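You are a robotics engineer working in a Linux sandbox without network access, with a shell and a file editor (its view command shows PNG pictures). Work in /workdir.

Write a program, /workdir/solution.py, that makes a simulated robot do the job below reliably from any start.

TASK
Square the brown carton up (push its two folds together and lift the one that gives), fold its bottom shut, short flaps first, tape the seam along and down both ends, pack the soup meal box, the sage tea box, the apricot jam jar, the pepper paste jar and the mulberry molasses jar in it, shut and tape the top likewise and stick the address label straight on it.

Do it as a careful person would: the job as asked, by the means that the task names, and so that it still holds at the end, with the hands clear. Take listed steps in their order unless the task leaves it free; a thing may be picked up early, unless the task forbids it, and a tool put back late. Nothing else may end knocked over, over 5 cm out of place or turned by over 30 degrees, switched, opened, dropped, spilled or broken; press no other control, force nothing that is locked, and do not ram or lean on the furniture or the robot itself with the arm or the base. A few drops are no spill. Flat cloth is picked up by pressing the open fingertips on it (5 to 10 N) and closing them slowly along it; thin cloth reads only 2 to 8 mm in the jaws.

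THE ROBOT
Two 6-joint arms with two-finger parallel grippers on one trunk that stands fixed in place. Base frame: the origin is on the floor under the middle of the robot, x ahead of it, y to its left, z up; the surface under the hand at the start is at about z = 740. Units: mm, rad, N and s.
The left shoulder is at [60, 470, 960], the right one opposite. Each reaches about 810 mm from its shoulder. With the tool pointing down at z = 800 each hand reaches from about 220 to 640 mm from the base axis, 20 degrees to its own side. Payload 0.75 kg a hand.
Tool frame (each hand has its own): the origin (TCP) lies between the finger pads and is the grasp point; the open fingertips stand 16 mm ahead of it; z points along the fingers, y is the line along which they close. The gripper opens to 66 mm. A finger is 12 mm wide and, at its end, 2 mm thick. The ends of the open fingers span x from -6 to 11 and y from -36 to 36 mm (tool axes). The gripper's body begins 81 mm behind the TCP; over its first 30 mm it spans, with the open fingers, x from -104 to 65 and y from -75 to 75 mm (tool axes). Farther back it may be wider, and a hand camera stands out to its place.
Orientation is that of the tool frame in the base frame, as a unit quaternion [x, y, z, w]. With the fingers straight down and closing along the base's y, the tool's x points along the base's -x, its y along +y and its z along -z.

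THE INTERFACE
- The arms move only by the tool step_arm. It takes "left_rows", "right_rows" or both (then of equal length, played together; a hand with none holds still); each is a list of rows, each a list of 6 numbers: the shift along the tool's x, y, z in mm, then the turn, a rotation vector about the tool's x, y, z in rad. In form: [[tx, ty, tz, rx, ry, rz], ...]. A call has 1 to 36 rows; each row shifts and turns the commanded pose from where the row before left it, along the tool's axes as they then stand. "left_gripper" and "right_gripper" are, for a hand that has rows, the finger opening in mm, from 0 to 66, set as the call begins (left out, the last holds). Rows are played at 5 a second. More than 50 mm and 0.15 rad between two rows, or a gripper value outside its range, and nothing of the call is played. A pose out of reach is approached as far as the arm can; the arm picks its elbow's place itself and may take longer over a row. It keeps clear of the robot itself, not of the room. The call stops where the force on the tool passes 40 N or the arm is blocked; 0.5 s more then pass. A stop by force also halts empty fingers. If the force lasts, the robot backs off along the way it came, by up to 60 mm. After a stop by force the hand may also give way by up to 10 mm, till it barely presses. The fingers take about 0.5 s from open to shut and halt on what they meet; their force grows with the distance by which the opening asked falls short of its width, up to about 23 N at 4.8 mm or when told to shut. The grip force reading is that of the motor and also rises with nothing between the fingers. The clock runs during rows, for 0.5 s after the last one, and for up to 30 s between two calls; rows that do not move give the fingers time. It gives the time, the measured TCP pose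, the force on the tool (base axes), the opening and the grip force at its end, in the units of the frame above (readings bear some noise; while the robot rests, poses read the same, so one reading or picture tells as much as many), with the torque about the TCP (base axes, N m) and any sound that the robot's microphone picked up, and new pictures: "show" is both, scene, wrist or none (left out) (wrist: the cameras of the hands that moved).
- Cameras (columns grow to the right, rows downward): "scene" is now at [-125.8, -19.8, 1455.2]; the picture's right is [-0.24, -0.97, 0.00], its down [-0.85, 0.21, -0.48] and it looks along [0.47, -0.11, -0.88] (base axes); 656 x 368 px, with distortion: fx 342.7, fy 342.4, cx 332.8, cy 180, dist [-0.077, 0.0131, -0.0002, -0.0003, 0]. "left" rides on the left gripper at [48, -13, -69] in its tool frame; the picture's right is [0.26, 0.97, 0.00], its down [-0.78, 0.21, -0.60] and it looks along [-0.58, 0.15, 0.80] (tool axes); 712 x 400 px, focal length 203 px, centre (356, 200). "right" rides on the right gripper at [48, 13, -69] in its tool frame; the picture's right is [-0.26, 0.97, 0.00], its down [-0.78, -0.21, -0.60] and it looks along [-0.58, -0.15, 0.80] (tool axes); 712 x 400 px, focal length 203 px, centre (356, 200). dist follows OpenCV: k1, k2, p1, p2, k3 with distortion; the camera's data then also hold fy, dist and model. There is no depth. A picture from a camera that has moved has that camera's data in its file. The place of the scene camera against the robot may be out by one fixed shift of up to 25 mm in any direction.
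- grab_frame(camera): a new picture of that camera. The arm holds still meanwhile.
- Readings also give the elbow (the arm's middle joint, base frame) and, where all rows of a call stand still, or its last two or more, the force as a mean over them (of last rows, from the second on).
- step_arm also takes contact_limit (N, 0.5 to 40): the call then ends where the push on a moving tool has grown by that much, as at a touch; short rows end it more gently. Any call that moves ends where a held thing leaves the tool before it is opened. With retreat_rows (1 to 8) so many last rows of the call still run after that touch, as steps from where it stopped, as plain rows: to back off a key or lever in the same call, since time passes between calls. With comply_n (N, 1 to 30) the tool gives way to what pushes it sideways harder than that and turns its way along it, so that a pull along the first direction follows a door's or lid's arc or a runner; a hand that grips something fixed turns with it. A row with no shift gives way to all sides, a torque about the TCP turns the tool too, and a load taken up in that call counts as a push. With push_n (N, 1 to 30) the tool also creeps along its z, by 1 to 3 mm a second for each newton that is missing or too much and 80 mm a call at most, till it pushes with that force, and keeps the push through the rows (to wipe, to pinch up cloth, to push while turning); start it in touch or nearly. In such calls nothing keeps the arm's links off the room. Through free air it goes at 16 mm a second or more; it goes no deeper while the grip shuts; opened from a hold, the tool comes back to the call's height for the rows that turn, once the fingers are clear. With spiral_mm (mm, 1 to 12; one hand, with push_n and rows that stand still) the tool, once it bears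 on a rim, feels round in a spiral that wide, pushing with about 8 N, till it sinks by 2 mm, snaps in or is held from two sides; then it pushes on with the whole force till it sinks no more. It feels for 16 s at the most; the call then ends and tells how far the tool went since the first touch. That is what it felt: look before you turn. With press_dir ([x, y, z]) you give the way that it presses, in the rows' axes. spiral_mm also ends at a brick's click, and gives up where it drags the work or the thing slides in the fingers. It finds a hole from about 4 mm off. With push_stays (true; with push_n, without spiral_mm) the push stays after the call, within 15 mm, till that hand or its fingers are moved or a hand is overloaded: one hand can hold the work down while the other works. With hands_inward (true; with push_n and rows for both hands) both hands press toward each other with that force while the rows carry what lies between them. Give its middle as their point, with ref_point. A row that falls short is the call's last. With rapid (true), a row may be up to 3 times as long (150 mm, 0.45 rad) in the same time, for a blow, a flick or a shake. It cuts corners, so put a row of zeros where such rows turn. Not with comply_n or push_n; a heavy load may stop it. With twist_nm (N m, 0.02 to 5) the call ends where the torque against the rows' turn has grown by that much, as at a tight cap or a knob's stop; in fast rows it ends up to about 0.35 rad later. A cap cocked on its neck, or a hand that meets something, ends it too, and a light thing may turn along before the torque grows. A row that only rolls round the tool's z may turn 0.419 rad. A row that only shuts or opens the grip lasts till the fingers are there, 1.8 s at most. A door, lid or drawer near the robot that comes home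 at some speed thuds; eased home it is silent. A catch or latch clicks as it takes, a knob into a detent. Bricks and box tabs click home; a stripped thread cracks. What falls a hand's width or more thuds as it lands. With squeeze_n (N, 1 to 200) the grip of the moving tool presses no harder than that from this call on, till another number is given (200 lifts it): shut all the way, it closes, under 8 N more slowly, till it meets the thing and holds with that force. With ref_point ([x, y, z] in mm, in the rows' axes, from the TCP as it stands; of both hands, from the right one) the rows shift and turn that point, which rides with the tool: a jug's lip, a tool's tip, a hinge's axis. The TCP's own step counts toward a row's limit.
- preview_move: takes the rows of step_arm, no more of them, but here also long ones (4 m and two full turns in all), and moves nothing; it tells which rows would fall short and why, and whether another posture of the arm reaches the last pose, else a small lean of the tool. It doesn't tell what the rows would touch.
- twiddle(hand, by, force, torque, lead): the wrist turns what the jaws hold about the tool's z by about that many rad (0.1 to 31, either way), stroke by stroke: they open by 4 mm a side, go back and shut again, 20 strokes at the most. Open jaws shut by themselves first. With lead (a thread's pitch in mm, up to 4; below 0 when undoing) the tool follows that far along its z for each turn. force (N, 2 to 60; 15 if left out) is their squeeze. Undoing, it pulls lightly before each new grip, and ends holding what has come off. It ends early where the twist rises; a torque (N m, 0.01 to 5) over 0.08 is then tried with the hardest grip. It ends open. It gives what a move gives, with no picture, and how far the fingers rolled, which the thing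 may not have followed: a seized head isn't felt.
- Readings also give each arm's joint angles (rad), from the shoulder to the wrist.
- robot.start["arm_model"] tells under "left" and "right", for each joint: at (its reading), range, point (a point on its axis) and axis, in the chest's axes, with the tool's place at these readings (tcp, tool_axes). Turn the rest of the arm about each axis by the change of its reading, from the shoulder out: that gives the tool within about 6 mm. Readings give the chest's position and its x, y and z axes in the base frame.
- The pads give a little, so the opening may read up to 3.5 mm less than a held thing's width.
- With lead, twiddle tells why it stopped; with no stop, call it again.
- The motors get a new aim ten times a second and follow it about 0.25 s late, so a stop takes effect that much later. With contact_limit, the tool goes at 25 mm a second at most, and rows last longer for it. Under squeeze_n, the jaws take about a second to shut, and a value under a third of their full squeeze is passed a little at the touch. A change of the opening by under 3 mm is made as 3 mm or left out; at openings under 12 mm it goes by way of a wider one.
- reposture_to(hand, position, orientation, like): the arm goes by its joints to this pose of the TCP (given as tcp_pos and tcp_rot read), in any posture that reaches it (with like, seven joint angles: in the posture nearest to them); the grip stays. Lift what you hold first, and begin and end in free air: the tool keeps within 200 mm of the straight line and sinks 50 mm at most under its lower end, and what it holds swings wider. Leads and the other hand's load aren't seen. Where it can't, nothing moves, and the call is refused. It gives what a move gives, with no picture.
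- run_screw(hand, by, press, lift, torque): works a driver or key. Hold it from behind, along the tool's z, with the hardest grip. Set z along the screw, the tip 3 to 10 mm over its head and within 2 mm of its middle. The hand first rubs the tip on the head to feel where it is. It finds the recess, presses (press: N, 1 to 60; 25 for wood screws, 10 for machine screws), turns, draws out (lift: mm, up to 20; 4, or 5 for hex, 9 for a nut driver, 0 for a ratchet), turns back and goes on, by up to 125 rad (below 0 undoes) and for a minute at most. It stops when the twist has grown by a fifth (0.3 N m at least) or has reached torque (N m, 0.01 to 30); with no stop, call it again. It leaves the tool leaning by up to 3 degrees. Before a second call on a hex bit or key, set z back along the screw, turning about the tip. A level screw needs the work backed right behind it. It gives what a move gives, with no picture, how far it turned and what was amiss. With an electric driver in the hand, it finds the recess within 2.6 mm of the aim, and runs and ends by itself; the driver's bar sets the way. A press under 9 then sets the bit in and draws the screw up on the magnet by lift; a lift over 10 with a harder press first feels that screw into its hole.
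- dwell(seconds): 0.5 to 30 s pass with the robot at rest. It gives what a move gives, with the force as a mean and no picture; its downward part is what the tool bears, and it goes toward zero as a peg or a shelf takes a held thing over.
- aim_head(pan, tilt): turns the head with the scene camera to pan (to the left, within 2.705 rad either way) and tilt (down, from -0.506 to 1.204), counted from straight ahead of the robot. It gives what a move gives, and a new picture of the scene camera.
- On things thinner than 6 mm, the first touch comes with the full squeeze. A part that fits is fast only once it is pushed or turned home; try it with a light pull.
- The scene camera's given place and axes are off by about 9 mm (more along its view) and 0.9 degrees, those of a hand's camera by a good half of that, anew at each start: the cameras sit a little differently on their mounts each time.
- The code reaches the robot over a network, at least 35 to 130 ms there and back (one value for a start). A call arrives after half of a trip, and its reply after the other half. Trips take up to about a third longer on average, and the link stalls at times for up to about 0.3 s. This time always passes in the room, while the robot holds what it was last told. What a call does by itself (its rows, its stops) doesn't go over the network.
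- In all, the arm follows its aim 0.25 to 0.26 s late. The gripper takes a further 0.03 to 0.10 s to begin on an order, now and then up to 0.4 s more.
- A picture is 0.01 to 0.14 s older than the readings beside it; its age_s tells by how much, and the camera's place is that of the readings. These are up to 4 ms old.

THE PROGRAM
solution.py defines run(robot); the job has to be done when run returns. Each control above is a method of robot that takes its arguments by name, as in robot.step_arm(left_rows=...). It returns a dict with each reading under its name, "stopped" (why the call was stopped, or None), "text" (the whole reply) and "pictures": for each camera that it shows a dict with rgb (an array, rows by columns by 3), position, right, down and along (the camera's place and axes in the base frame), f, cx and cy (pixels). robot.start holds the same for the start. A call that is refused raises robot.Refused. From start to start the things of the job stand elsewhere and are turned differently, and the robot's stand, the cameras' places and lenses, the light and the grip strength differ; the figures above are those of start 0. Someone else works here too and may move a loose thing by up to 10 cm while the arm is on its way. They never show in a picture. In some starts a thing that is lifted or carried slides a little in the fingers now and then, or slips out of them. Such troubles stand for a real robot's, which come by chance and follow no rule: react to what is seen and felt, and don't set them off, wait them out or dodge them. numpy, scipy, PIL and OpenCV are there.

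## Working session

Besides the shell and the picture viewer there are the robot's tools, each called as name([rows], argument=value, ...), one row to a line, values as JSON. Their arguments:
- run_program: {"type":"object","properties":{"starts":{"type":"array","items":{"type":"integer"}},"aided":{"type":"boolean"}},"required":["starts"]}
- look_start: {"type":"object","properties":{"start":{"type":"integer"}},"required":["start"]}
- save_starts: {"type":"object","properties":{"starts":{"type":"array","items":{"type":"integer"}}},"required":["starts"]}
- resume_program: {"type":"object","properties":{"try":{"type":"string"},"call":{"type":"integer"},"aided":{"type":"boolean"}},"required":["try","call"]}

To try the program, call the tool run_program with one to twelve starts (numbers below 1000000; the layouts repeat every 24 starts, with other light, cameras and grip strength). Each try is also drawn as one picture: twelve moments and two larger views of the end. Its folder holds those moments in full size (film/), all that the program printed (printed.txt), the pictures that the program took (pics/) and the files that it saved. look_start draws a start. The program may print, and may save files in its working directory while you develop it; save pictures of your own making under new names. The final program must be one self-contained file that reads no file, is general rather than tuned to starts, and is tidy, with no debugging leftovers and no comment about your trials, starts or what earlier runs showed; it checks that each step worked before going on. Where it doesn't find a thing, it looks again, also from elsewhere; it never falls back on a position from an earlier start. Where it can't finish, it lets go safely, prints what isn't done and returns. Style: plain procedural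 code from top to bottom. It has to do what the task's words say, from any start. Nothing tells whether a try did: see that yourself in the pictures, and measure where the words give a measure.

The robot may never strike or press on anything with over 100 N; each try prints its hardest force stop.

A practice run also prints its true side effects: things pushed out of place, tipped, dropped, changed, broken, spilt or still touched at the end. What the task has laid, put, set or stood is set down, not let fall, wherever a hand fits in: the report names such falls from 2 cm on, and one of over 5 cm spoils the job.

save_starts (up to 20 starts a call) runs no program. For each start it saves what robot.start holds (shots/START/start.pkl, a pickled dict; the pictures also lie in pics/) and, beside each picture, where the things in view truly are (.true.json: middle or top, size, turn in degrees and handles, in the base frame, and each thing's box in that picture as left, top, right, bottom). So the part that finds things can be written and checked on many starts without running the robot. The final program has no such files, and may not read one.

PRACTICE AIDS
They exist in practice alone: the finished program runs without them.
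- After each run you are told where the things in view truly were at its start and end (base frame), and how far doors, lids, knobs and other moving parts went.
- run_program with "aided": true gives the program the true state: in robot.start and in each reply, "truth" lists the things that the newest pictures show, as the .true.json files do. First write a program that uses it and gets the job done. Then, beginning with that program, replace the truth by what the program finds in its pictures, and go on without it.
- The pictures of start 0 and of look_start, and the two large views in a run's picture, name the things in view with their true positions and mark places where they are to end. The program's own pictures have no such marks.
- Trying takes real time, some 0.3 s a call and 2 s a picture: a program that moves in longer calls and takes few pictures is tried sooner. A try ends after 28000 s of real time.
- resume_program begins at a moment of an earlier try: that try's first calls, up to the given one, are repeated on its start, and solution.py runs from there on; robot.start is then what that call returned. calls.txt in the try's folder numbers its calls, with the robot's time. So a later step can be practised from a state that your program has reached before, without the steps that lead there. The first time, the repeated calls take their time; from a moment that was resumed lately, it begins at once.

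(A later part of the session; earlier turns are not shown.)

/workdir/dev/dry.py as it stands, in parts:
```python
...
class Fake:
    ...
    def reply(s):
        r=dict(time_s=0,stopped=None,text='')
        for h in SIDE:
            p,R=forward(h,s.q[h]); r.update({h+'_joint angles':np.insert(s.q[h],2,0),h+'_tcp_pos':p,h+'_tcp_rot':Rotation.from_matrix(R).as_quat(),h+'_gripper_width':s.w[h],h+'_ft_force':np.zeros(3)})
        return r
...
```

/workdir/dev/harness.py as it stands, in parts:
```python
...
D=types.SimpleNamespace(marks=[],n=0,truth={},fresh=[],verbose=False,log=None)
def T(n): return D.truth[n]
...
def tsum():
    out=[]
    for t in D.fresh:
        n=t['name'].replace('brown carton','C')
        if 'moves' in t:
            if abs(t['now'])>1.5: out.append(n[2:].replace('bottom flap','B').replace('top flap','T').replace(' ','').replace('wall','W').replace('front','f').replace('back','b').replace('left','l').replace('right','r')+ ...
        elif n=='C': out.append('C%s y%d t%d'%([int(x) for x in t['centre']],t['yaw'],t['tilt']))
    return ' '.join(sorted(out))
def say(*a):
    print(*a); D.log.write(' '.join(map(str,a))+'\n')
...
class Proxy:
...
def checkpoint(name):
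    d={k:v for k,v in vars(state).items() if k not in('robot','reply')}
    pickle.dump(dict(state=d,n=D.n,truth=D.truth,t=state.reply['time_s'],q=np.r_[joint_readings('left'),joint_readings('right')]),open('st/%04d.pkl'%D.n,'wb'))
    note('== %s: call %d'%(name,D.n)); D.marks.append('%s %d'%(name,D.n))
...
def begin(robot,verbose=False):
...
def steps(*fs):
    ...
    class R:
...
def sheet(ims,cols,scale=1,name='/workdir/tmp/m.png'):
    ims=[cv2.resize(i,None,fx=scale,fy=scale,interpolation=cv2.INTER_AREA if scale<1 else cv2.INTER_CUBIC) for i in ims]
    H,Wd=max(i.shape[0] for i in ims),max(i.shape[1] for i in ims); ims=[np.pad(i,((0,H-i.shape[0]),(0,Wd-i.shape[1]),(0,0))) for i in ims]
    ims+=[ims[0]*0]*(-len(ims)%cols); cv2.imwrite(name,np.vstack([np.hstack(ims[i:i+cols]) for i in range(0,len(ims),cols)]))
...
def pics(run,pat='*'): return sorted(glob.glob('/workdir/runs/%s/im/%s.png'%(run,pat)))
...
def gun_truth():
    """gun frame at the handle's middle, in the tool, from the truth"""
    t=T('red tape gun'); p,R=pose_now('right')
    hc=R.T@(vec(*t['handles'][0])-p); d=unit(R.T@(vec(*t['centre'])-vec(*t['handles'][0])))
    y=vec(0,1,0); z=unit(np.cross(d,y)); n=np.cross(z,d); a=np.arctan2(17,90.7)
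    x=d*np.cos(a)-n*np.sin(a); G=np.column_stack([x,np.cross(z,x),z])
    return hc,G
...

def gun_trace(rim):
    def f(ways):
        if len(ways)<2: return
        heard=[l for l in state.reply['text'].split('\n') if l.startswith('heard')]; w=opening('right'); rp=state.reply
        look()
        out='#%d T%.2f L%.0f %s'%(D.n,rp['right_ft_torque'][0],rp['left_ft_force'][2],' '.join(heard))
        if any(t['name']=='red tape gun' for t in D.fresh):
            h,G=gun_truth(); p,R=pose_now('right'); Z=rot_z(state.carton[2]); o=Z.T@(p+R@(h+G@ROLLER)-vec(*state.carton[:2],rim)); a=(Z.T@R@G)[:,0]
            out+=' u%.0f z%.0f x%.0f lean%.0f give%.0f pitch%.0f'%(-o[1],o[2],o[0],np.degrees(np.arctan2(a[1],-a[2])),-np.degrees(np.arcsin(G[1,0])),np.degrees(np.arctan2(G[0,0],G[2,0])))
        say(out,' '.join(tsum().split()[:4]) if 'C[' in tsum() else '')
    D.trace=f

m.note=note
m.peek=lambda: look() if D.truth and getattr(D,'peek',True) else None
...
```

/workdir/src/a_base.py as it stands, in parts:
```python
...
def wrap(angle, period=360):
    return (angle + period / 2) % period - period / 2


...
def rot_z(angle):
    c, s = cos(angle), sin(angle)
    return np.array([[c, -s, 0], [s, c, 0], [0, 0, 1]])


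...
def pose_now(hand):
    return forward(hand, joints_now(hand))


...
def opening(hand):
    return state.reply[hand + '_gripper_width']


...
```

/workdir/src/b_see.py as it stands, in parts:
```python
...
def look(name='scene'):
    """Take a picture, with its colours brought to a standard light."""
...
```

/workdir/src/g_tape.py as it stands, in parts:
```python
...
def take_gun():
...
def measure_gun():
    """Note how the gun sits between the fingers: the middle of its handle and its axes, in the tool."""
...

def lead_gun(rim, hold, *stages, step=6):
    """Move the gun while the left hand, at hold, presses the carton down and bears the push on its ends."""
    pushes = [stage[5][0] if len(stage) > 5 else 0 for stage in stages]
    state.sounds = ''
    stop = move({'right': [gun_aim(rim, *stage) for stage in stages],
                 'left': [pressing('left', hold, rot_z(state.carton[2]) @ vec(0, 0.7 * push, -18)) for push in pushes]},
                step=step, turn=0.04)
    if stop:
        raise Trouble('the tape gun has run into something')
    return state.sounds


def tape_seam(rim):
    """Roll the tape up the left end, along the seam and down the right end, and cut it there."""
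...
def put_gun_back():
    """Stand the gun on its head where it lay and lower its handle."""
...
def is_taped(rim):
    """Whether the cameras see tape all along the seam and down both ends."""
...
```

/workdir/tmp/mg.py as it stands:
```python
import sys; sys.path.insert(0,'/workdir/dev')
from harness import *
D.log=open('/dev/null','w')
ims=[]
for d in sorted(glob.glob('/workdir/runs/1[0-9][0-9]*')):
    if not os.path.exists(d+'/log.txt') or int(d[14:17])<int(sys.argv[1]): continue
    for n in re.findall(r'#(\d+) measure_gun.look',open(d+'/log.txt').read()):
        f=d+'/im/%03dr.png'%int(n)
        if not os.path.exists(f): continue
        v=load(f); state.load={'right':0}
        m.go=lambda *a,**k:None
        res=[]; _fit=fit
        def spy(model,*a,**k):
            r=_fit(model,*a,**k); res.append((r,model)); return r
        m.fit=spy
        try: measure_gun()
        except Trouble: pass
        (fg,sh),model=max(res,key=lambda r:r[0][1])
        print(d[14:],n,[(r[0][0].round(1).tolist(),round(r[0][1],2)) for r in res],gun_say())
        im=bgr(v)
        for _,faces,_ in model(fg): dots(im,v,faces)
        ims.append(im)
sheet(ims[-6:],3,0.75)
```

```bash
cd /workdir && for s in 1 2 4 5; do echo "--- $s"; ./lg 133_start$s fold_shut turn_over | grep "heard\|taped\|== \|carton \[\|lift_off" | sed 's/F\[[^]]*\] w[0-9]* r/r/; s/lead_gun //' | cut -c1-135 | head -42; done; python3 tmp/mg.py 133 | sed 's/np.float64//g' | cut -c1-230
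```

```text
--- 1
== fold_shut: call 208
 carton [347. -184. -1.] skew -1 [54. 88. 51. 88.] cerr ?
 carton [349. -186. -1.] skew -0 [90. 90. 50. 90.] cerr [-0.8 -1.8 0.8]
#231 <genexpr>.l[280 -145 935] r[347 -62 1109] F[-4 -4 -9] w23 heard: rip lag [-8 9 2] [0 -17 56]
#232 l[280 -145 936] r[348 -77 1146] F[3 8 -7] w23 heard: rip lag [-8 10 2] [0 -17 58]
#235 l[278 -147 936] r[343 -157 1160] F[-3 -3 3] w22 heard: rip lag [-1 3 18] [5 -14 55]
#236 l[278 -146 935] r[336 -359 1138] F[2 2 9] w23 heard: rip, rip, rip, rip, rip, rip
#237 l[279 -146 935] r[337 -426 1121] F[1 3 8] w23 heard: rip, rip lag [2 10 11] [4 -15 55]
#243 l[331 -155 935] r[330 -459 1052] F[-1 -8 -6] w23 heard: snap, rip lag [0 -10 0] [6 -13 53]
#244 l[331 -155 934] r[330 -442 1064] F[-1 -9 -6] w23 heard: snap lag [1 -11 -1] [5 -13 52]
#246 lift_off l[299 -115 1006] F[3 -10 -1] w40 lag [-1 0 0]
 carton [351. -180. -1.] skew 0 [90. 90. 90. 90.] cerr [-0.5 -1.6 0.5] => C[274, -177, 866] y-91 t90 bB90 fB90 rB90
 taped 1.0
 taped 1.0
 taped 0.0
 carton [350. -179. -1.] skew 0 [53. 88. 54. 88.] cerr [-0.8 -0.9 0.2]
 carton [349. -179. -0.] skew -0 [90. 90. 55. 90.] cerr [-0.9 -1.1 0.5]
#288 <genexpr>.l[280 -140 935] r[347 -55 1109] F[-4 -5 -10] w23 heard: rip lag [-7 10 1] [-3 -18 56]
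#289 l[280 -140 935] r[346 -72 1146] F[1 5 -8] w23 heard: rip lag [-9 10 0] [-2 -18 56]
#292 l[279 -142 936] r[343 -151 1160] F[-2 -3 4] w22 heard: rip lag [0 3 17] [3 -15 55]
#293 l[280 -141 935] r[338 -353 1138] F[2 3 9] w23 heard: rip, rip, rip, rip, rip
#294 l[280 -141 935] r[340 -421 1121] F[0 1 8] w23 heard: rip, rip, rip lag [2 9 10] [2 -16 55]
#298 l[332 -147 936] r[336 -478 1061] F[0 -9 -2] w23 heard: rip lag [2 -9 -4] [6 -12 53]
#301 l[332 -148 936] r[334 -436 1064] F[-1 -9 -7] w23 heard: snap lag [1 -11 -3] [7 -13 52]
#303 lift_off l[300 -108 1007] F[2 -10 0] w40 lag [1 1 0]
 carton [352. -172. -0.] skew 0 [90. 90. 90. 90.] cerr [-0.4 -0.8 0.8] => C[275, -170, 866] y-91 t90 bB90 fB90 rB90
 taped 1.0
 taped 1.0
 taped 0.6153846153846154
 carton [351. -171. -1.] skew 0 [53. 88. 54. 88.] cerr [-1. 0.1 0.3]
 carton [351. -172. -0.] skew -0 [90. 90. 56. 90.] cerr [-1. -0.6 1. ]
#346 <genexpr>.l[281 -133 935] r[345 -44 1105] F[-5 -6 -9] w23 heard: rip lag [-10 13 -1] [-2 -18 55]
#347 l[281 -133 937] r[346 -61 1143] F[0 5 -8] w23 heard: rip lag [-9 12 -1] [-2 -18 57]
#348 l[281 -134 936] r[345 -141 1162] F[6 6 0] w22 heard: snap
#350 l[281 -134 936] r[341 -138 1157] F[-2 -3 2] w22 heard: rip lag [-3 8 17] [4 -15 54]
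#351 l[282 -134 936] r[340 -341 1136] F[2 3 7] w23 heard: rip, rip, rip, rip, rip
#352 l[282 -134 936] r[344 -411 1120] F[1 2 6] w23 heard: rip lag [3 10 11] [4 -16 54]
#359 l[333 -139 935] r[339 -429 1065] F[-1 -11 -6] w23 heard: snap lag [4 -13 0] [6 -11 51]
#361 lift_off l[302 -103 1006] F[3 -10 0] w40 lag [2 -1 -1]
 carton [354. -167. 0.] skew 0 [90. 90. 90. 90.] cerr [-0.5 -1.6 0.3] => C[277, -165, 866] y-90 t90 bB90 fB90 rB90
 taped 1.0
 taped 1.0
--- 2
== fold_shut: call 203
 carton [387. -185. 2.] skew -1 [54. 88. 53. 88.] cerr ?
 carton [388. -187. 2.] skew -1 [90. 90. 52. 90.] cerr [-5.8 -4. 0.4]
#229 <genexpr>.l[316 -150 935] r[380 -62 1105] F[-5 -5 -10] w23 heard: rip lag [-11 13 -1] [0 -18 59]
#230 l[316 -150 935] r[382 -79 1145] F[3 10 -2] w23 heard: rip lag [-10 12 1] [0 -18 59]
#234 l[315 -151 935] r[387 -356 1132] F[4 4 4] w23 heard: snap
#248 lift_off l[334 -119 1005] F[4 -12 0] w40 lag [0 0 -1]
 carton [394. -144. 14.] skew 0 [89. 90. 89. 90.] cerr ? => C[324, -159, 866] y-76 t90 fB50 rB87
 taped 0.0
 carton [394. -144. 14.] skew 0 [53. 88. 52. 88.] cerr ?
 carton [396. -146. 14.] skew 1 [88. 90. 52. 90.] cerr ?
#282 <genexpr>.l[318 -122 934] r[366 -30 1113] F[-6 -2 -10] w23 heard: rip lag [-13 17 0] [4 -14 56]
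#283 l[318 -122 935] r[373 -44 1145] F[0 8 -4] w23 heard: rip lag [-11 11 -1] [5 -13 56]
#284 l[317 -126 935] r[390 -119 1163] F[8 6 1] w22 heard: snap
#301 lift_off l[328 -91 1009] F[4 -10 1] w40 lag [-2 -1 2]
 carton [409. -124. 20.] skew 2 [88. 90. 90. 90.] cerr ? => C[331, -146, 866] y-69 t90 fB51 rB86
 taped 0.0
 carton [400. -121. 19.] skew 0 [53. 88. 52. 88.] cerr ?
 carton [398. -123. 22.] skew -0 [87. 90. 52. 90.] cerr ?
#338 lift_off l[271 -92 1002] F[2 -11 0] w40 lag [-1 0 -1]
 carton [410. -126. 18.] skew 1 [89. 90. 90. 90.] cerr ? => C[332, -146, 866] y-69 t90 fB52 rB88
 taped 0.0
== failed: call 347 => C[332, -146, 866] y-69 t90 fB52 rB88
--- 4
== fold_shut: call 197
 carton [354. -189. 2.] skew -0 [54. 88. 51. 88.] cerr ?
 carton [357. -191. 1.] skew 0 [90. 90. 51. 90.] cerr [3.7 -0.5 0.3]
#225 lift_off l[239 -121 1002] F[2 -10 0] w40 lag [-1 1 -1]
 carton [360. -195. 1.] skew -1 [90. 90. 87. 90.] cerr ? => C[279, -193, 866] y-90 t90 bB51 fB52 rB88
 taped 0.0
 carton [360. -195. 1.] skew -1 [54. 88. 52. 88.] cerr ?
 carton [362. -198. 0.] skew -0 [90. 90. 51. 90.] cerr [3. -1.2 0.4]
#262 lift_off l[247 -126 1003] F[1 -12 0] w40 lag [-1 1 -1]
 carton [364. -201. 0.] skew -1 [90. 90. 87. 90.] cerr ? => C[284, -198, 866] y-91 t90 bB51 fB52 rB88
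 taped 0.0
 carton [364. -201. 0.] skew -1 [54. 88. 52. 88.] cerr ?
 carton [366. -204. -0.] skew -1 [90. 90. 51. 90.] cerr [3.3 -1.4 0.7]
#299 lift_off l[253 -131 1001] F[2 -11 0] w40 lag [0 1 -2]
 carton [369. -207. -0.] skew -2 [90. 90. 87. 90.] cerr ? => C[289, -202, 866] y-91 t90 bB51 fB52 rB88
 taped 0.0
== failed: call 308 => C[289, -202, 866] y-91 t90 bB51 fB52 rB88
--- 5
== fold_shut: call 259
 carton [356. -200. 0.] skew 0 [53. 88. 53. 88.] cerr ?
 carton [359. -203. 0.] skew 0 [90. 90. 53. 90.] cerr [3.4 -2.3 0. ]
#284 <genexpr>.l[285 -164 935] r[356 -80 1112] F[-5 -2 -12] w24 heard: rip lag [-9 14 1] [-5 -20 60]
#285 l[286 -162 936] r[360 -96 1144] F[0 7 -8] w23 heard: rip lag [-8 10 0] [-2 -17 60]
#287 l[285 -165 935] r[360 -179 1165] F[5 3 6] w22 heard: rip lag [0 -2 11] [4 -15 57]
#289 l[283 -165 936] r[354 -375 1140] F[2 2 11] w23 heard: rip, snap
#303 lift_off l[307 -134 1007] F[4 -13 0] w40 lag [-1 0 1]
 carton [360. -201. 1.] skew 0 [90. 90. 90. 90.] cerr [4. -1.6 0.7] => C[280, -199, 866] y-90 t90 bB90 fB90 rB90
 taped 0.21951219512195122
 carton [359. -200. 0.] skew 1 [53. 88. 53. 88.] cerr [3.5 -0.7 0.3]
 carton [360. -201. 1.] skew -0 [90. 90. 54. 90.] cerr [2.7 -2.4 0.6]
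#335 <genexpr>.l[287 -163 935] r[355 -75 1108] F[-5 -3 -10] w23 heard: rip lag [-8 13 0] [-4 -18 59]
#336 l[287 -163 935] r[353 -91 1147] F[0 7 -8] w23 heard: rip lag [-11 13 1] [-4 -18 59]
#339 l[286 -166 936] r[355 -176 1160] F[-2 -2 4] w22 heard: rip lag [1 1 17] [2 -16 59]
#340 l[287 -166 936] r[352 -375 1139] F[3 3 9] w23 heard: rip, rip, rip, rip, rip, rip
#341 l[287 -165 935] r[356 -443 1122] F[0 0 9] w23 heard: rip lag [2 9 10] [1 -17 58]
#346 l[337 -172 936] r[350 -498 1027] F[1 -8 -1] w24 heard: snap, rip lag [0 -10 -3] [5 -12 56]
#348 l[337 -172 935] r[349 -457 1064] F[-2 -6 -7] w24 heard: snap lag [0 -9 -2] [3 -13 55]
#350 lift_off l[307 -133 1007] F[3 -12 1] w40 lag [-1 -1 1]
 carton [362. -198. 1.] skew 0 [90. 90. 90. 90.] cerr [3.9 -2.3 -0. ] => C[281, -197, 866] y-89 t90 bB90 fB90 rB90
 taped 1.0
 taped 1.0
 taped 0.0
 carton [361. -197. 1.] skew 1 [53. 88. 53. 88.] cerr [3.3 -1.2 -0.4]
 carton [362. -199. 1.] skew -0 [90. 90. 54. 90.] cerr [2.6 -2.4 -0.1]
#394 <genexpr>.l[288 -162 936] r[355 -76 1111] F[-2 0 -9] w24 heard: rip lag [-8 14 2] [-7 -21 61]
#395 l[289 -161 935] r[358 -91 1142] F[0 6 -9] w23 heard: rip lag [-8 11 0] [-3 -18 60]
#397 l[289 -163 935] r[359 -174 1162] F[4 3 4] w22 heard: rip lag [0 -2 9] [3 -15 57]
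#399 l[287 -164 935] r[356 -370 1140] F[2 3 10] w23 heard: rip, rip, rip, rip, rip
#400 l[287 -164 935] r[360 -439 1122] F[2 2 9] w23 heard: rip, rip lag [2 9 13] [-1 -17 58]
#402 l[351 -162 936] r[360 -439 1120] F[-2 -2 6] w23 heard: rip lag [2 6 10] [6 -11 58]
#404 l[341 -169 936] r[357 -495 1062] F[1 -8 -1] w24 heard: rip lag [1 -10 -1] [4 -13 56]
#405 l[337 -172 935] r[355 -494 1027] F[1 -8 -1] w24 heard: rip lag [1 -11 -1] [3 -14 55]
#407 l[338 -171 935] r[353 -453 1062] F[-1 -6 -7] w24 heard: snap lag [0 -10 -1] [2 -14 56]
#409 lift_off l[308 -130 1007] F[4 -11 1] w40 lag [-1 0 0]
 carton [363. -195. 1.] skew 0 [90. 90. 90. 90.] cerr [4. -1.8 0.4] => C[283, -194, 866] y-89 t90 bB90 fB90 rB90
 taped 1.0
 taped 1.0
 taped 1.0
== tape: call 428 => C[283, -194, 866] y-89 t90 bB90 fB90 rB90
 carton [363. -195. 1.] skew 0 [90. 90. 90. 90.] cerr [4. -1.8 0.4]
133_start1 222 [([-8.7, -6.3, 16.8, -1.4], (0.18)), ([-8.7, 4.4, 26.3, -0.4], (0.45)), ([-8.9, 4.0, 26.6, -0.3], (0.43))] gun [-13.    2.7   5.2] pitch 25.3 give -0.2 roller [ 86. -32. 215.]
133_start1 279 [([-8.3, -3.3, 18.9, -0.9], (0.21)), ([-11.6, -2.7, 23.1, -1.2], (0.22)), ([-8.1, 5.7, 26.7, 0.3], (0.38))] gun [-11.7   3.1   6.4] pitch 25.5 give 0.3 roller [ 88. -29. 216.]
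133_start1 337 [([-7.2, -6.2, 16.3, -1.0], (0.16)), ([-11.3, -2.5, 22.9, -1.1], (0.22)), ([-9.7, 4.4, 27.9, 0.1], (0.44))] gun [-13.    2.6   5. ] pitch 26.0 give 0.2 roller [ 89. -30. 214.]
133_start2 220 [([-8.6, -3.0, 10.4, -0.5], (0.21)), ([-7.0, 2.4, 27.9, -0.1], (0.59)), ([-7.0, 2.4, 27.8, -0.1], (0.61))] gun [-10.8   5.7   5.2] pitch 24.4 give -0.5 roller [ 85. -30. 216.]
133_start2 271 [([-11.9, -3.0, 10.7, -0.0], (0.29)), ([-5.8, 4.7, 27.2, -0.1], (0.63)), ([-6.2, 4.0, 27.8, -0.1], (0.64))] gun [-9.7  5.8  6.9] pitch 23.8 give -0.6 roller [ 84. -30. 219.]
133_start2 324 [([-7.8, -0.9, 19.7, -0.8], (0.25)), ([-5.9, 2.7, 26.6, 0.1], (0.52)), ([-5.8, 2.7, 26.6, 0.1], (0.53))] gun [-9.4  5.7  5.8] pitch 23.4 give -0.6 roller [ 82. -30. 218.]
133_start4 211 [([-7.4, 2.0, 20.4, 0.6], (0.35)), ([-10.3, 2.9, 27.2, 0.3], (0.61)), ([-10.2, 3.7, 27.1, 0.5], (0.63))] gun [-7.   1.3  2.8] pitch 23.5 give -0.4 roller [ 86. -34. 215.]
133_start4 248 [([-6.8, -1.2, 13.9, 0.2], (0.31)), ([-11.1, 3.8, 27.6, 0.2], (0.59)), ([-11.1, 5.0, 27.7, 0.5], (0.58))] gun [-6.6  1.8  4.2] pitch 23.6 give -0.7 roller [ 86. -35. 216.]
133_start4 285 [([-9.6, -2.1, 17.8, -0.1], (0.32)), ([-13.0, 1.1, 24.4, -0.2], (0.42)), ([-10.4, 3.9, 28.6, 0.3], (0.6))] gun [-5.5  1.8  4. ] pitch 24.1 give -0.4 roller [ 89. -33. 216.]
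133_start5 273 [([-9.8, -3.6, 14.8, -1.4], (0.16)), ([-5.4, 1.7, 21.6, -0.5], (0.38)), ([-5.4, 1.7, 21.6, -0.5], (0.37))] gun [-8.3 -0.1  3.1] pitch 21.6 give -0.2 roller [ 77. -35. 219.]
133_start5 326 [([-12.5, -2.6, 16.8, -1.6], (0.18)), ([-7.4, 4.8, 24.2, -0.3], (0.39)), ([-7.6, 4.6, 24.4, -0.3], (0.37))] gun [-8.9  0.6  5.2] pitch 23.6 give -0.2 roller [ 84. -34. 218.]
133_start5 383 [([-12.2, -3.9, 16.7, -1.5], (0.2)), ([-8.1, 1.4, 23.0, -0.5], (0.35)), ([-8.2, 1.4, 23.1, -0.5], (0.36))] gun [-10.3   0.1   2.5] pitch 22.9 give -0.3 roller [ 80. -35. 216.]
133_start5 647 [([-12.9, -5.7, 17.2, -1.8], (0.18)), ([-8.1, 2.6, 23.4, -0.3], (0.37)), ([-8.1, 2.5, 23.4, -0.3], (0.36))] gun [-9.7  0.2  2.9] pitch 22.6 give -0.1 roller [ 79. -34. 217.]
```

```bash
cd /workdir && ./ck 133 | cut -c1-170; cat > solution.py <<'E'
import sys; sys.path.insert(0,'/workdir/dev')
from harness import *
def probe():
    rim=BOTTOM_RIM
    take_gun(); measure_gun(); checkpoint('gun')
    gun_trace(rim,True)
    tape_seam(rim); D.trace=None
    put_gun_back(); say(is_taped(rim))
def run(robot):
    begin(robot); steps(probe); say(*D.marks)
E
python3 - <<'E'
p='/workdir/dev/harness.py'; s=open(p).read()
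a=s.index('def gun_trace'); b=s.index('m.note=note')
s=s[:a]+'''def true_carton():
    F={t['name'][13:]:t for t in D.truth.values() if t['name'].startswith('brown carton ')}
    t=T('brown carton'); yaw=wrap(t['yaw']+90,180); c=vec(*t['centre'][:2],0)
    return vec(*(c+np.sign(state.carton[0]-c[0])*rot_z(yaw)@vec(77,0,0))[:2],yaw)
def gun_trace(rim,both=False):
    def f(ways):
        if len(ways)<2: return
        heard=[l for l in state.reply['text'].split('\\n') if l.startswith('heard')]; w=opening('right'); rp=state.reply
        look(); fr=D.fresh
        out='#%d %s'%(D.n,' '.join(heard)[7:])
        if any(t['name']=='red tape gun' for t in D.fresh):
            c=true_carton(); h,G=gun_truth(); p,R=pose_now('right'); Z=rot_z(c[2]); o=Z.T@(p+R@(h+G@ROLLER)-vec(*c[:2],rim)); a=(Z.T@R@G)[:,0]
            e=Z.T@(p+R@(state.gun[0]+state.gun[1]@ROLLER)-vec(*state.carton[:2],rim))
            out+=' u%.0f z%.0f x%.0f (thinks %.0f) lean%.0f tilt%.0f give%.0f pitch%.0f'%(-o[1],o[2],o[0],e[0],np.degrees(np.arctan2(a[1],-a[2])),np.degrees(np.arcsin(a[0])),-np.degrees(np.arcsin(G[1,0])),np.degrees(np.arctan2(G[0,0],G[2,0])))
        say(out,' '.join(x for x in tsum().split() if x[:2] in('bB','bT')))
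        if both: look('right')
    D.trace=f

'''+s[b:]
open(p,'w').write(s)
E
```

```text
s/133_start1 get_ready 3 | calibrate 49 | survey 49 | clear_goods 117 | square_up 157 | stand_bottom_up 170 | fold_shut 207 | failed 380
s/133_start2 get_ready 3 | calibrate 49 | survey 49 | clear_goods 93 | square_up 152 | stand_bottom_up 165 | fold_shut 202 | failed 345
s/133_start4 get_ready 3 | calibrate 48 | survey 48 | clear_goods 105 | square_up 145 | stand_bottom_up 158 | fold_shut 196 | failed 306
s/133_start5 get_ready 3 | calibrate 48 | survey 48 | clear_goods 147 | square_up 208 | stand_bottom_up 221 | fold_shut 258 | tape 428 | turn_over 445 | stand_top_up 458 
```

resume_program(try="133_start1", call=208, aided=true)

```text
start 1: the program ran to its end; ended at 566 s after 96 calls; force stops 0; side effects: none; picture: runs/134_start1/film.png
truly, at the start (base frame, mm): brown carton middle [395.0, -125.0, 742.0], turned -90.0 degrees; soup meal box middle [389.0, 46.0, 754.0], turned 100.0 degrees; brown carton inside top [350.0, -125.0, 818.0], turned -90.0 degrees; sage tea box middle [405.0, 160.0, 753.0], turned -90.0 degrees; apricot jam jar middle [375.0, 254.0, 770.0], turned 74.0 degrees; pepper paste jar middle [564.0, -27.0, 770.0], turned -94.0 degrees; mulberry molasses jar middle [284.0, 251.0, 770.0], turned -175.0 degrees; address label middle [520.0, 85.0, 815.0], turned -90.0 degrees; brown carton left wall middle [395.0, -90.0, 748.0], turned to 2.0 degrees (shut 90.0, open 0.0); brown carton left bottom flap middle [310.0, -90.0, 748.0], turned to 0.0 degrees (shut 90.0, open 0.0); brown carton left top flap middle [480.0, -90.0, 748.0], turned to 0.0 degrees (shut 90.0, open 0.0); brown carton front bottom flap middle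 [306.0, -125.0, 742.0], turned to 0.0 degrees (shut 90.0, open 0.0); brown carton front top flap middle [484.0, -125.0, 742.0], turned to 0.0 degrees (shut 90.0, open 0.0); brown carton back wall middle [395.0, -275.0, 751.0], turned to 178.0 degrees (shut 90.0, open 0.0); brown carton back bottom flap middle [306.0, -275.0, 751.0], turned to 0.0 degrees (shut 90.0, open 0.0); brown carton back top flap middle [484.0, -275.0, 751.0], turned to 0.0 degrees (shut 90.0, open 0.0)
truly, at the end (base frame, mm): brown carton middle [278.0, -178.0, 866.0], turned -93.0 degrees; soup meal box middle [588.0, 432.0, 754.0], turned 91.0 degrees; brown carton inside top [355.0, -181.0, 911.0], turned -93.0 degrees; sage tea box middle [486.0, 433.0, 753.0], turned -90.0 degrees; apricot jam jar middle [375.0, 254.0, 770.0], turned 74.0 degrees; pepper paste jar middle [389.0, 435.0, 770.0], turned -124.0 degrees; mulberry molasses jar middle [284.0, 251.0, 770.0], turned -175.0 degrees; address label middle [520.0, 85.0, 815.0], turned -90.0 degrees; brown carton right wall middle [349.0, -294.0, 866.0], turned to 89.1 degrees (shut 90.0, open 0.0); brown carton right bottom flap middle [352.0, -256.0, 913.0], turned to 90.0 degrees (shut 90.0, open 0.0); red tape gun middle [420.0, -505.0, 769.0], turned 9.0 degrees; brown carton front bottom flap middle [316.0, -180.0, 917.0], turned to 90.3 degrees (shut 90.0, open 0.0); brown carton right top flap middle [349.0, -294.0, 782.0], turned to 0.0 degrees (shut 90.0, open 0.0); brown carton back bottom flap middle [393.0, -185.0, 917.0], turned to 90.3 degrees (shut 90.0, open 0.0)
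truly, parts that move: brown carton left wall turns from 90 (shut) to 0 (open) degrees: 2 at the start, 2 to 135.1 on the way, 89.1 at the end; brown carton left bottom flap turns from 90 (shut) to 0 (open) degrees: 0 at the start, 0 to 106.3 on the way, 90 at the end; brown carton left top flap turns from 90 (shut) to 0 (open) degrees: 0 at the start, 0 to 0 on the way, -0 at the end; brown carton front bottom flap turns from 90 (shut) to 0 (open) degrees: 0 at the start, -1.5 to 90.3 on the way, 90.3 at the end; brown carton front top flap turns from 90 (shut) to 0 (open) degrees: 0 at the start, -2.2 to 5.1 on the way, -0.5 at the end; brown carton back wall turns from 90 (shut) to 0 (open) degrees: 178 at the start, 45 to 178 on the way, 90.9 at the end; brown carton back bottom flap turns from 90 (shut) to 0 (open) degrees: 0 at the start, -15.9 to 90.3 on the way, 90.3 at the end; brown carton back top flap turns from 90 (shut) to 0 (open) degrees: 0 at the start, 0 to 4.5 on the way, 1.2 at the end
#230  u-138 z-42 x7 (thinks 3) lean10 tilt1 give1 pitch27 bB52 bT1
#234 rip u-123 z-44 x9 (thinks 5) lean8 tilt1 give-6 pitch27 bB52
#238 rip u-123 z-8 x9 (thinks 4) lean12 tilt1 give-6 pitch26 bB52 bT2
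#243  u-104 z19 x10 (thinks 7) lean27 tilt1 give-0 pitch27 bB87
#247 rip u-95 z16 x8 (thinks 3) lean24 tilt1 give-2 pitch26 bB90 bT1
#252 rip u101 z15 x13 (thinks 2) lean45 tilt1 give-6 pitch26 bB90
#257  u100 z15 x12 (thinks 1) lean45 tilt1 give-6 pitch26 bB90
#261 rip u138 z-16 x15 (thinks 4) lean55 tilt2 give1 pitch26 bB90
#265  u130 z-17 x20 (thinks 2) lean55 tilt3 give6 pitch24 bB90
#269  u130 z-50 x20 (thinks 2) lean55 tilt4 give6 pitch24 bB90
#273  u129 z-49 x16 (thinks -1) lean47 tilt3 give6 pitch24 bB90
#277 snap u130 z-50 x17 (thinks -0) lean41 tilt4 give6 pitch24 bB90
#281  u227 z70 x15 (thinks -1) lean19 tilt3 give6 pitch24 bB90
False
gun 221 probe 303
```

resume_program(try="133_start2", call=203, aided=true)

```text
start 2: the program ran to its end; ended at 535 s after 91 calls; force stops 0; side effects: none; picture: runs/135_start2/film.png
truly, at the start (base frame, mm): brown carton middle [462.0, -178.0, 742.0], turned -61.0 degrees; soup meal box middle [467.0, 75.0, 754.0], turned 82.0 degrees; brown carton inside top [423.0, -200.0, 818.0], turned -61.0 degrees; sage tea box middle [364.0, 56.0, 753.0], turned 161.0 degrees; apricot jam jar middle [447.0, 167.0, 770.0], turned -81.0 degrees; pepper paste jar middle [564.0, 270.0, 770.0], turned 8.0 degrees; mulberry molasses jar middle [408.0, 289.0, 770.0], turned -156.0 degrees; address label middle [646.0, 110.0, 815.0], turned -62.0 degrees; brown carton left bottom flap middle [371.0, -189.0, 748.0], turned to 0.0 degrees (shut 90.0, open 0.0); brown carton front bottom flap middle [385.0, -221.0, 742.0], turned to 0.0 degrees (shut 90.0, open 0.0); brown carton left wall middle [445.0, -147.0, 748.0], turned to 2.0 degrees (shut 90.0, open 0.0); brown carton left top flap middle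 [519.0, -106.0, 748.0], turned to 0.0 degrees (shut 90.0, open 0.0); brown carton front top flap middle [540.0, -135.0, 742.0], turned to 0.0 degrees (shut 90.0, open 0.0); brown carton back bottom flap middle [458.0, -352.0, 751.0], turned to 0.0 degrees (shut 90.0, open 0.0); brown carton back wall middle [535.0, -309.0, 751.0], turned to 178.0 degrees (shut 90.0, open 0.0); label feeder middle [669.0, 122.0, 777.0], turned -62.0 degrees
truly, at the end (base frame, mm): brown carton middle [321.0, -182.0, 866.0], turned -89.0 degrees; soup meal box middle [487.0, 430.0, 754.0], turned 90.0 degrees; brown carton inside top [397.0, -180.0, 911.0], turned -89.0 degrees; sage tea box middle [385.0, 431.0, 753.0], turned -89.0 degrees; apricot jam jar middle [585.0, 431.0, 770.0], turned -35.0 degrees; pepper paste jar middle [564.0, 270.0, 770.0], turned 8.0 degrees; mulberry molasses jar middle [408.0, 289.0, 770.0], turned -156.0 degrees; address label middle [646.0, 110.0, 815.0], turned -62.0 degrees; brown carton right wall middle [400.0, -292.0, 866.0], turned to 89.8 degrees (shut 90.0, open 0.0); brown carton right bottom flap middle [399.0, -254.0, 913.0], turned to 90.0 degrees (shut 90.0, open 0.0); brown carton front bottom flap middle [359.0, -181.0, 917.0], turned to 90.3 degrees (shut 90.0, open 0.0); brown carton right top flap middle [400.0, -292.0, 782.0], turned to 0.0 degrees (shut 90.0, open 0.0); brown carton back bottom flap middle [436.0, -180.0, 917.0], turned to 90.3 degrees (shut 90.0, open 0.0); red tape gun middle [521.0, -506.0, 769.0], turned 10.0 degrees
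truly, parts that move: brown carton left bottom flap turns from 90 (shut) to 0 (open) degrees: 0 at the start, 0 to 108.9 on the way, 90 at the end; brown carton front bottom flap turns from 90 (shut) to 0 (open) degrees: 0 at the start, 0 to 90.3 on the way, 90.3 at the end; brown carton left wall turns from 90 (shut) to 0 (open) degrees: 2 at the start, 2 to 135.1 on the way, 89.8 at the end; brown carton left top flap turns from 90 (shut) to 0 (open) degrees: 0 at the start, 0 to 0 on the way, 0 at the end; brown carton front top flap turns from 90 (shut) to 0 (open) degrees: 0 at the start, -1.8 to 3.8 on the way, -0.7 at the end; brown carton back bottom flap turns from 90 (shut) to 0 (open) degrees: 0 at the start, -16.9 to 90.3 on the way, 90.3 at the end; brown carton back wall turns from 90 (shut) to 0 (open) degrees: 178 at the start, 45 to 178 on the way, 90.2 at the end; brown carton back top flap turns from 90 (shut) to 0 (open) degrees: 0 at the start, -0.4 to 4.2 on the way, 1.6 at the end
#226  u-144 z-45 x10 (thinks 2) lean11 tilt3 give-0 pitch23 bB51
#230 rip u-124 z-45 x12 (thinks 5) lean8 tilt3 give-6 pitch24 bB51
#234 rip u-124 z-9 x10 (thinks 5) lean12 tilt2 give-6 pitch24 bB51
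#239  u-103 z18 x18 (thinks 9) lean27 tilt3 give-0 pitch23 bB89
#243  u-99 z16 x13 (thinks 4) lean25 tilt3 give-2 pitch23 bB90
#248 rip, rip u100 z14 x9 (thinks 1) lean44 tilt1 give-6 pitch25 bB90
#253  u96 z15 x9 (thinks 1) lean45 tilt1 give-6 pitch25 bB90
#257  u135 z-16 x14 (thinks 4) lean54 tilt2 give1 pitch24 bB90
#261 rip u128 z-19 x16 (thinks 2) lean54 tilt3 give7 pitch24 bB90
#265  u128 z-54 x16 (thinks 4) lean54 tilt3 give7 pitch24 bB90
#269  u127 z-52 x14 (thinks -0) lean46 tilt3 give6 pitch23 bB90
#273 snap u128 z-52 x11 (thinks -0) lean41 tilt2 give7 pitch24 bB90
#277  u225 z69 x11 (thinks -0) lean18 tilt2 give7 pitch23 bB90
False
gun 217 probe 294
```

resume_program(try="133_start5", call=259, aided=true)

```text
start 5: the program ran to its end; ended at 640 s after 94 calls; force stops 0; side effects: none; picture: runs/136_start5/film.png
truly, at the start (base frame, mm): brown carton middle [517.0, -196.0, 742.0], turned -84.0 degrees; soup meal box middle [491.0, 46.0, 754.0], turned 113.0 degrees; brown carton inside top [472.0, -200.0, 818.0], turned -84.0 degrees; sage tea box middle [484.0, 156.0, 753.0], turned 14.0 degrees; apricot jam jar middle [357.0, -8.0, 770.0], turned -111.0 degrees; pepper paste jar middle [350.0, 102.0, 770.0], turned -80.0 degrees; mulberry molasses jar middle [326.0, 181.0, 770.0], turned 20.0 degrees; address label middle [595.0, 32.0, 815.0], turned -95.0 degrees; brown carton left bottom flap middle [429.0, -169.0, 748.0], turned to 0.0 degrees (shut 90.0, open 0.0); brown carton front bottom flap middle [428.0, -205.0, 742.0], turned to 0.0 degrees (shut 90.0, open 0.0); brown carton left wall middle [513.0, -161.0, 748.0], turned to 2.0 degrees (shut 90.0, open 0.0); brown carton back bottom flap middle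 [443.0, -354.0, 751.0], turned to 0.0 degrees (shut 90.0, open 0.0); brown carton left top flap middle [598.0, -152.0, 748.0], turned to 0.0 degrees (shut 90.0, open 0.0); brown carton back wall middle [532.0, -345.0, 751.0], turned to 178.0 degrees (shut 90.0, open 0.0); label feeder middle [621.0, 30.0, 777.0], turned -95.0 degrees; brown carton front top flap middle [605.0, -187.0, 742.0], turned to 0.0 degrees (shut 90.0, open 0.0)
truly, at the end (base frame, mm): brown carton middle [276.0, -200.0, 866.0], turned -89.0 degrees; soup meal box middle [323.0, 389.0, 754.0], turned 150.0 degrees; brown carton inside top [353.0, -199.0, 911.0], turned -89.0 degrees; sage tea box middle [583.0, 300.0, 753.0], turned -180.0 degrees; apricot jam jar middle [585.0, 389.0, 770.0], turned -50.0 degrees; pepper paste jar middle [504.0, 389.0, 770.0], turned -20.0 degrees; mulberry molasses jar middle [422.0, 389.0, 770.0], turned 65.0 degrees; address label middle [595.0, 32.0, 815.0], turned -95.0 degrees; brown carton right wall middle [354.0, -313.0, 866.0], turned to 88.6 degrees (shut 90.0, open 0.0); brown carton right bottom flap middle [355.0, -274.0, 913.0], turned to 89.7 degrees (shut 90.0, open 0.0); brown carton front bottom flap middle [314.0, -199.0, 917.0], turned to 89.9 degrees (shut 90.0, open 0.0); brown carton right top flap middle [354.0, -313.0, 782.0], turned to -0.0 degrees (shut 90.0, open 0.0); brown carton back bottom flap middle [391.0, -202.0, 917.0], turned to 89.9 degrees (shut 90.0, open 0.0); red tape gun middle [473.0, -555.0, 769.0], turned 9.0 degrees; brown carton back wall middle [430.0, -201.0, 866.0], turned to 91.4 degrees (shut 90.0, open 0.0)
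truly, parts that move: brown carton left bottom flap turns from 90 (shut) to 0 (open) degrees: 0 at the start, 0 to 109 on the way, 89.7 at the end; brown carton front bottom flap turns from 90 (shut) to 0 (open) degrees: 0 at the start, 0 to 90.3 on the way, 89.9 at the end; brown carton left wall turns from 90 (shut) to 0 (open) degrees: 2 at the start, 2 to 135.1 on the way, 88.6 at the end; brown carton back bottom flap turns from 90 (shut) to 0 (open) degrees: 0 at the start, -15 to 90.3 on the way, 89.9 at the end; brown carton left top flap turns from 90 (shut) to 0 (open) degrees: 0 at the start, 0 to 0 on the way, 0 at the end; brown carton back wall turns from 90 (shut) to 0 (open) degrees: 178 at the start, 45 to 178 on the way, 91.4 at the end; brown carton front top flap turns from 90 (shut) to 0 (open) degrees: 0 at the start, -3.7 to 3.2 on the way, 0.2 at the end; brown carton back top flap turns from 90 (shut) to 0 (open) degrees: 0 at the start, 0 to 6.5 on the way, 0.2 at the end
#281  u-137 z-44 x10 (thinks 4) lean10 tilt0 give0 pitch20 bB51
#285  u-123 z-45 x14 (thinks 6) lean8 tilt1 give-6 pitch20 bB51
#289  u-124 z-48 x15 (thinks 10) lean9 tilt1 give-8 pitch21 bB51
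#293 rip u-122 z-45 x8 (thinks 3) lean8 tilt1 give-7 pitch21 bB51
#297 rip u-123 z-13 x11 (thinks 5) lean12 tilt1 give-7 pitch21 bB51
#302 rip u-100 z16 x12 (thinks 10) lean26 tilt0 give0 pitch22 bB89
#306  u-110 z11 x16 (thinks 4) lean28 tilt1 give-7 pitch20 bB90
#311  u96 z15 x16 (thinks 0) lean46 tilt2 give-7 pitch19 bB90
#316  u96 z16 x15 (thinks 0) lean46 tilt2 give-7 pitch19 bB90
#320  u145 z-29 x12 (thinks -3) lean53 tilt1 give2 pitch19 bB90
#324  u131 z-25 x18 (thinks -1) lean53 tilt3 give8 pitch18 bB90
#328 rip u131 z-63 x12 (thinks -6) lean52 tilt2 give9 pitch18 bB90
#332  u131 z-60 x14 (thinks -6) lean44 tilt3 give9 pitch18 bB90
#336 snap u131 z-57 x12 (thinks -5) lean39 tilt2 give9 pitch19 bB90
#340  u228 z66 x11 (thinks -4) lean18 tilt2 give7 pitch19 bB90
False
gun 272 probe 352
```

```bash
cd /workdir && python3 - <<'E'
import sys; sys.path.insert(0,'/workdir/dev')
from harness import *
S=[cv2.resize(cv2.imread('runs/134_start1/im/%ds.png'%n)[20:250,230:560],(574,400),interpolation=cv2.INTER_CUBIC) for n in (230,243,261)]
R=[cv2.imread('runs/134_start1/im/%dr.png'%(n+1))[:,70:644] for n in (230,243,261)]
sheet(S+R,3,0.9)
E
```

```text
[ WARN:0@0.370] global loadsave.cpp:275 findDecoder imread_('runs/134_start1/im/231r.png'): can't open/read file: check file path/integrity
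Traceback (most recent call last):
  File "<stdin>", line 4, in <module>
TypeError: 'NoneType' object is not subscriptable
```

```bash
cd /workdir && ls runs/134_start1/im | tr '\n' ' '; python3 - <<'E'
import sys; sys.path.insert(0,'/workdir/dev')
from harness import *
near=lambda n,c:min(pics('134_start1','*'+c),key=lambda f:abs(int(os.path.basename(f)[:-5])-n-0.6))
S=[cv2.resize(cv2.imread(near(n,'s'))[20:250,230:560],(574,400),interpolation=cv2.INTER_CUBIC) for n in (229,242,260)]
R=[cv2.imread(near(n,'r'))[:,70:644] for n in (231,244,262)]
sheet(S+R,3,0.9)
E
```

```text
211r.pkl 211r.png 221r.pkl 221r.png 222s.pkl 222s.png 227s.pkl 227s.png 230s.pkl 230s.png 232r.pkl 232r.png 234s.pkl 234s.png 236r.pkl 236r.png 238s.pkl 238s.png 240r.pkl 240r.png 243s.pkl 243s.png 245r.pkl 245r.png 247s.pkl 247s.png 249r.pkl 249r.png 252s.pkl 252s.png 254r.pkl 254r.png 257s.pkl 257s.png 259r.pkl 259r.png 261s.pkl 261s.png 263r.pkl 263r.png 265s.pkl 265s.png 267r.pkl 267r.png 269s.pkl 269s.png 271r.pkl 271r.png 273s.pkl 273s.png 275r.pkl 275r.png 277s.pkl 277s.png 279r.pkl 279r.png 281s.pkl 281s.png 283r.pkl 283r.png 292s.pkl 292s.png 293s.pkl 293s.png 297l.pkl 297l.png 302r.pkl 302r.png 
```

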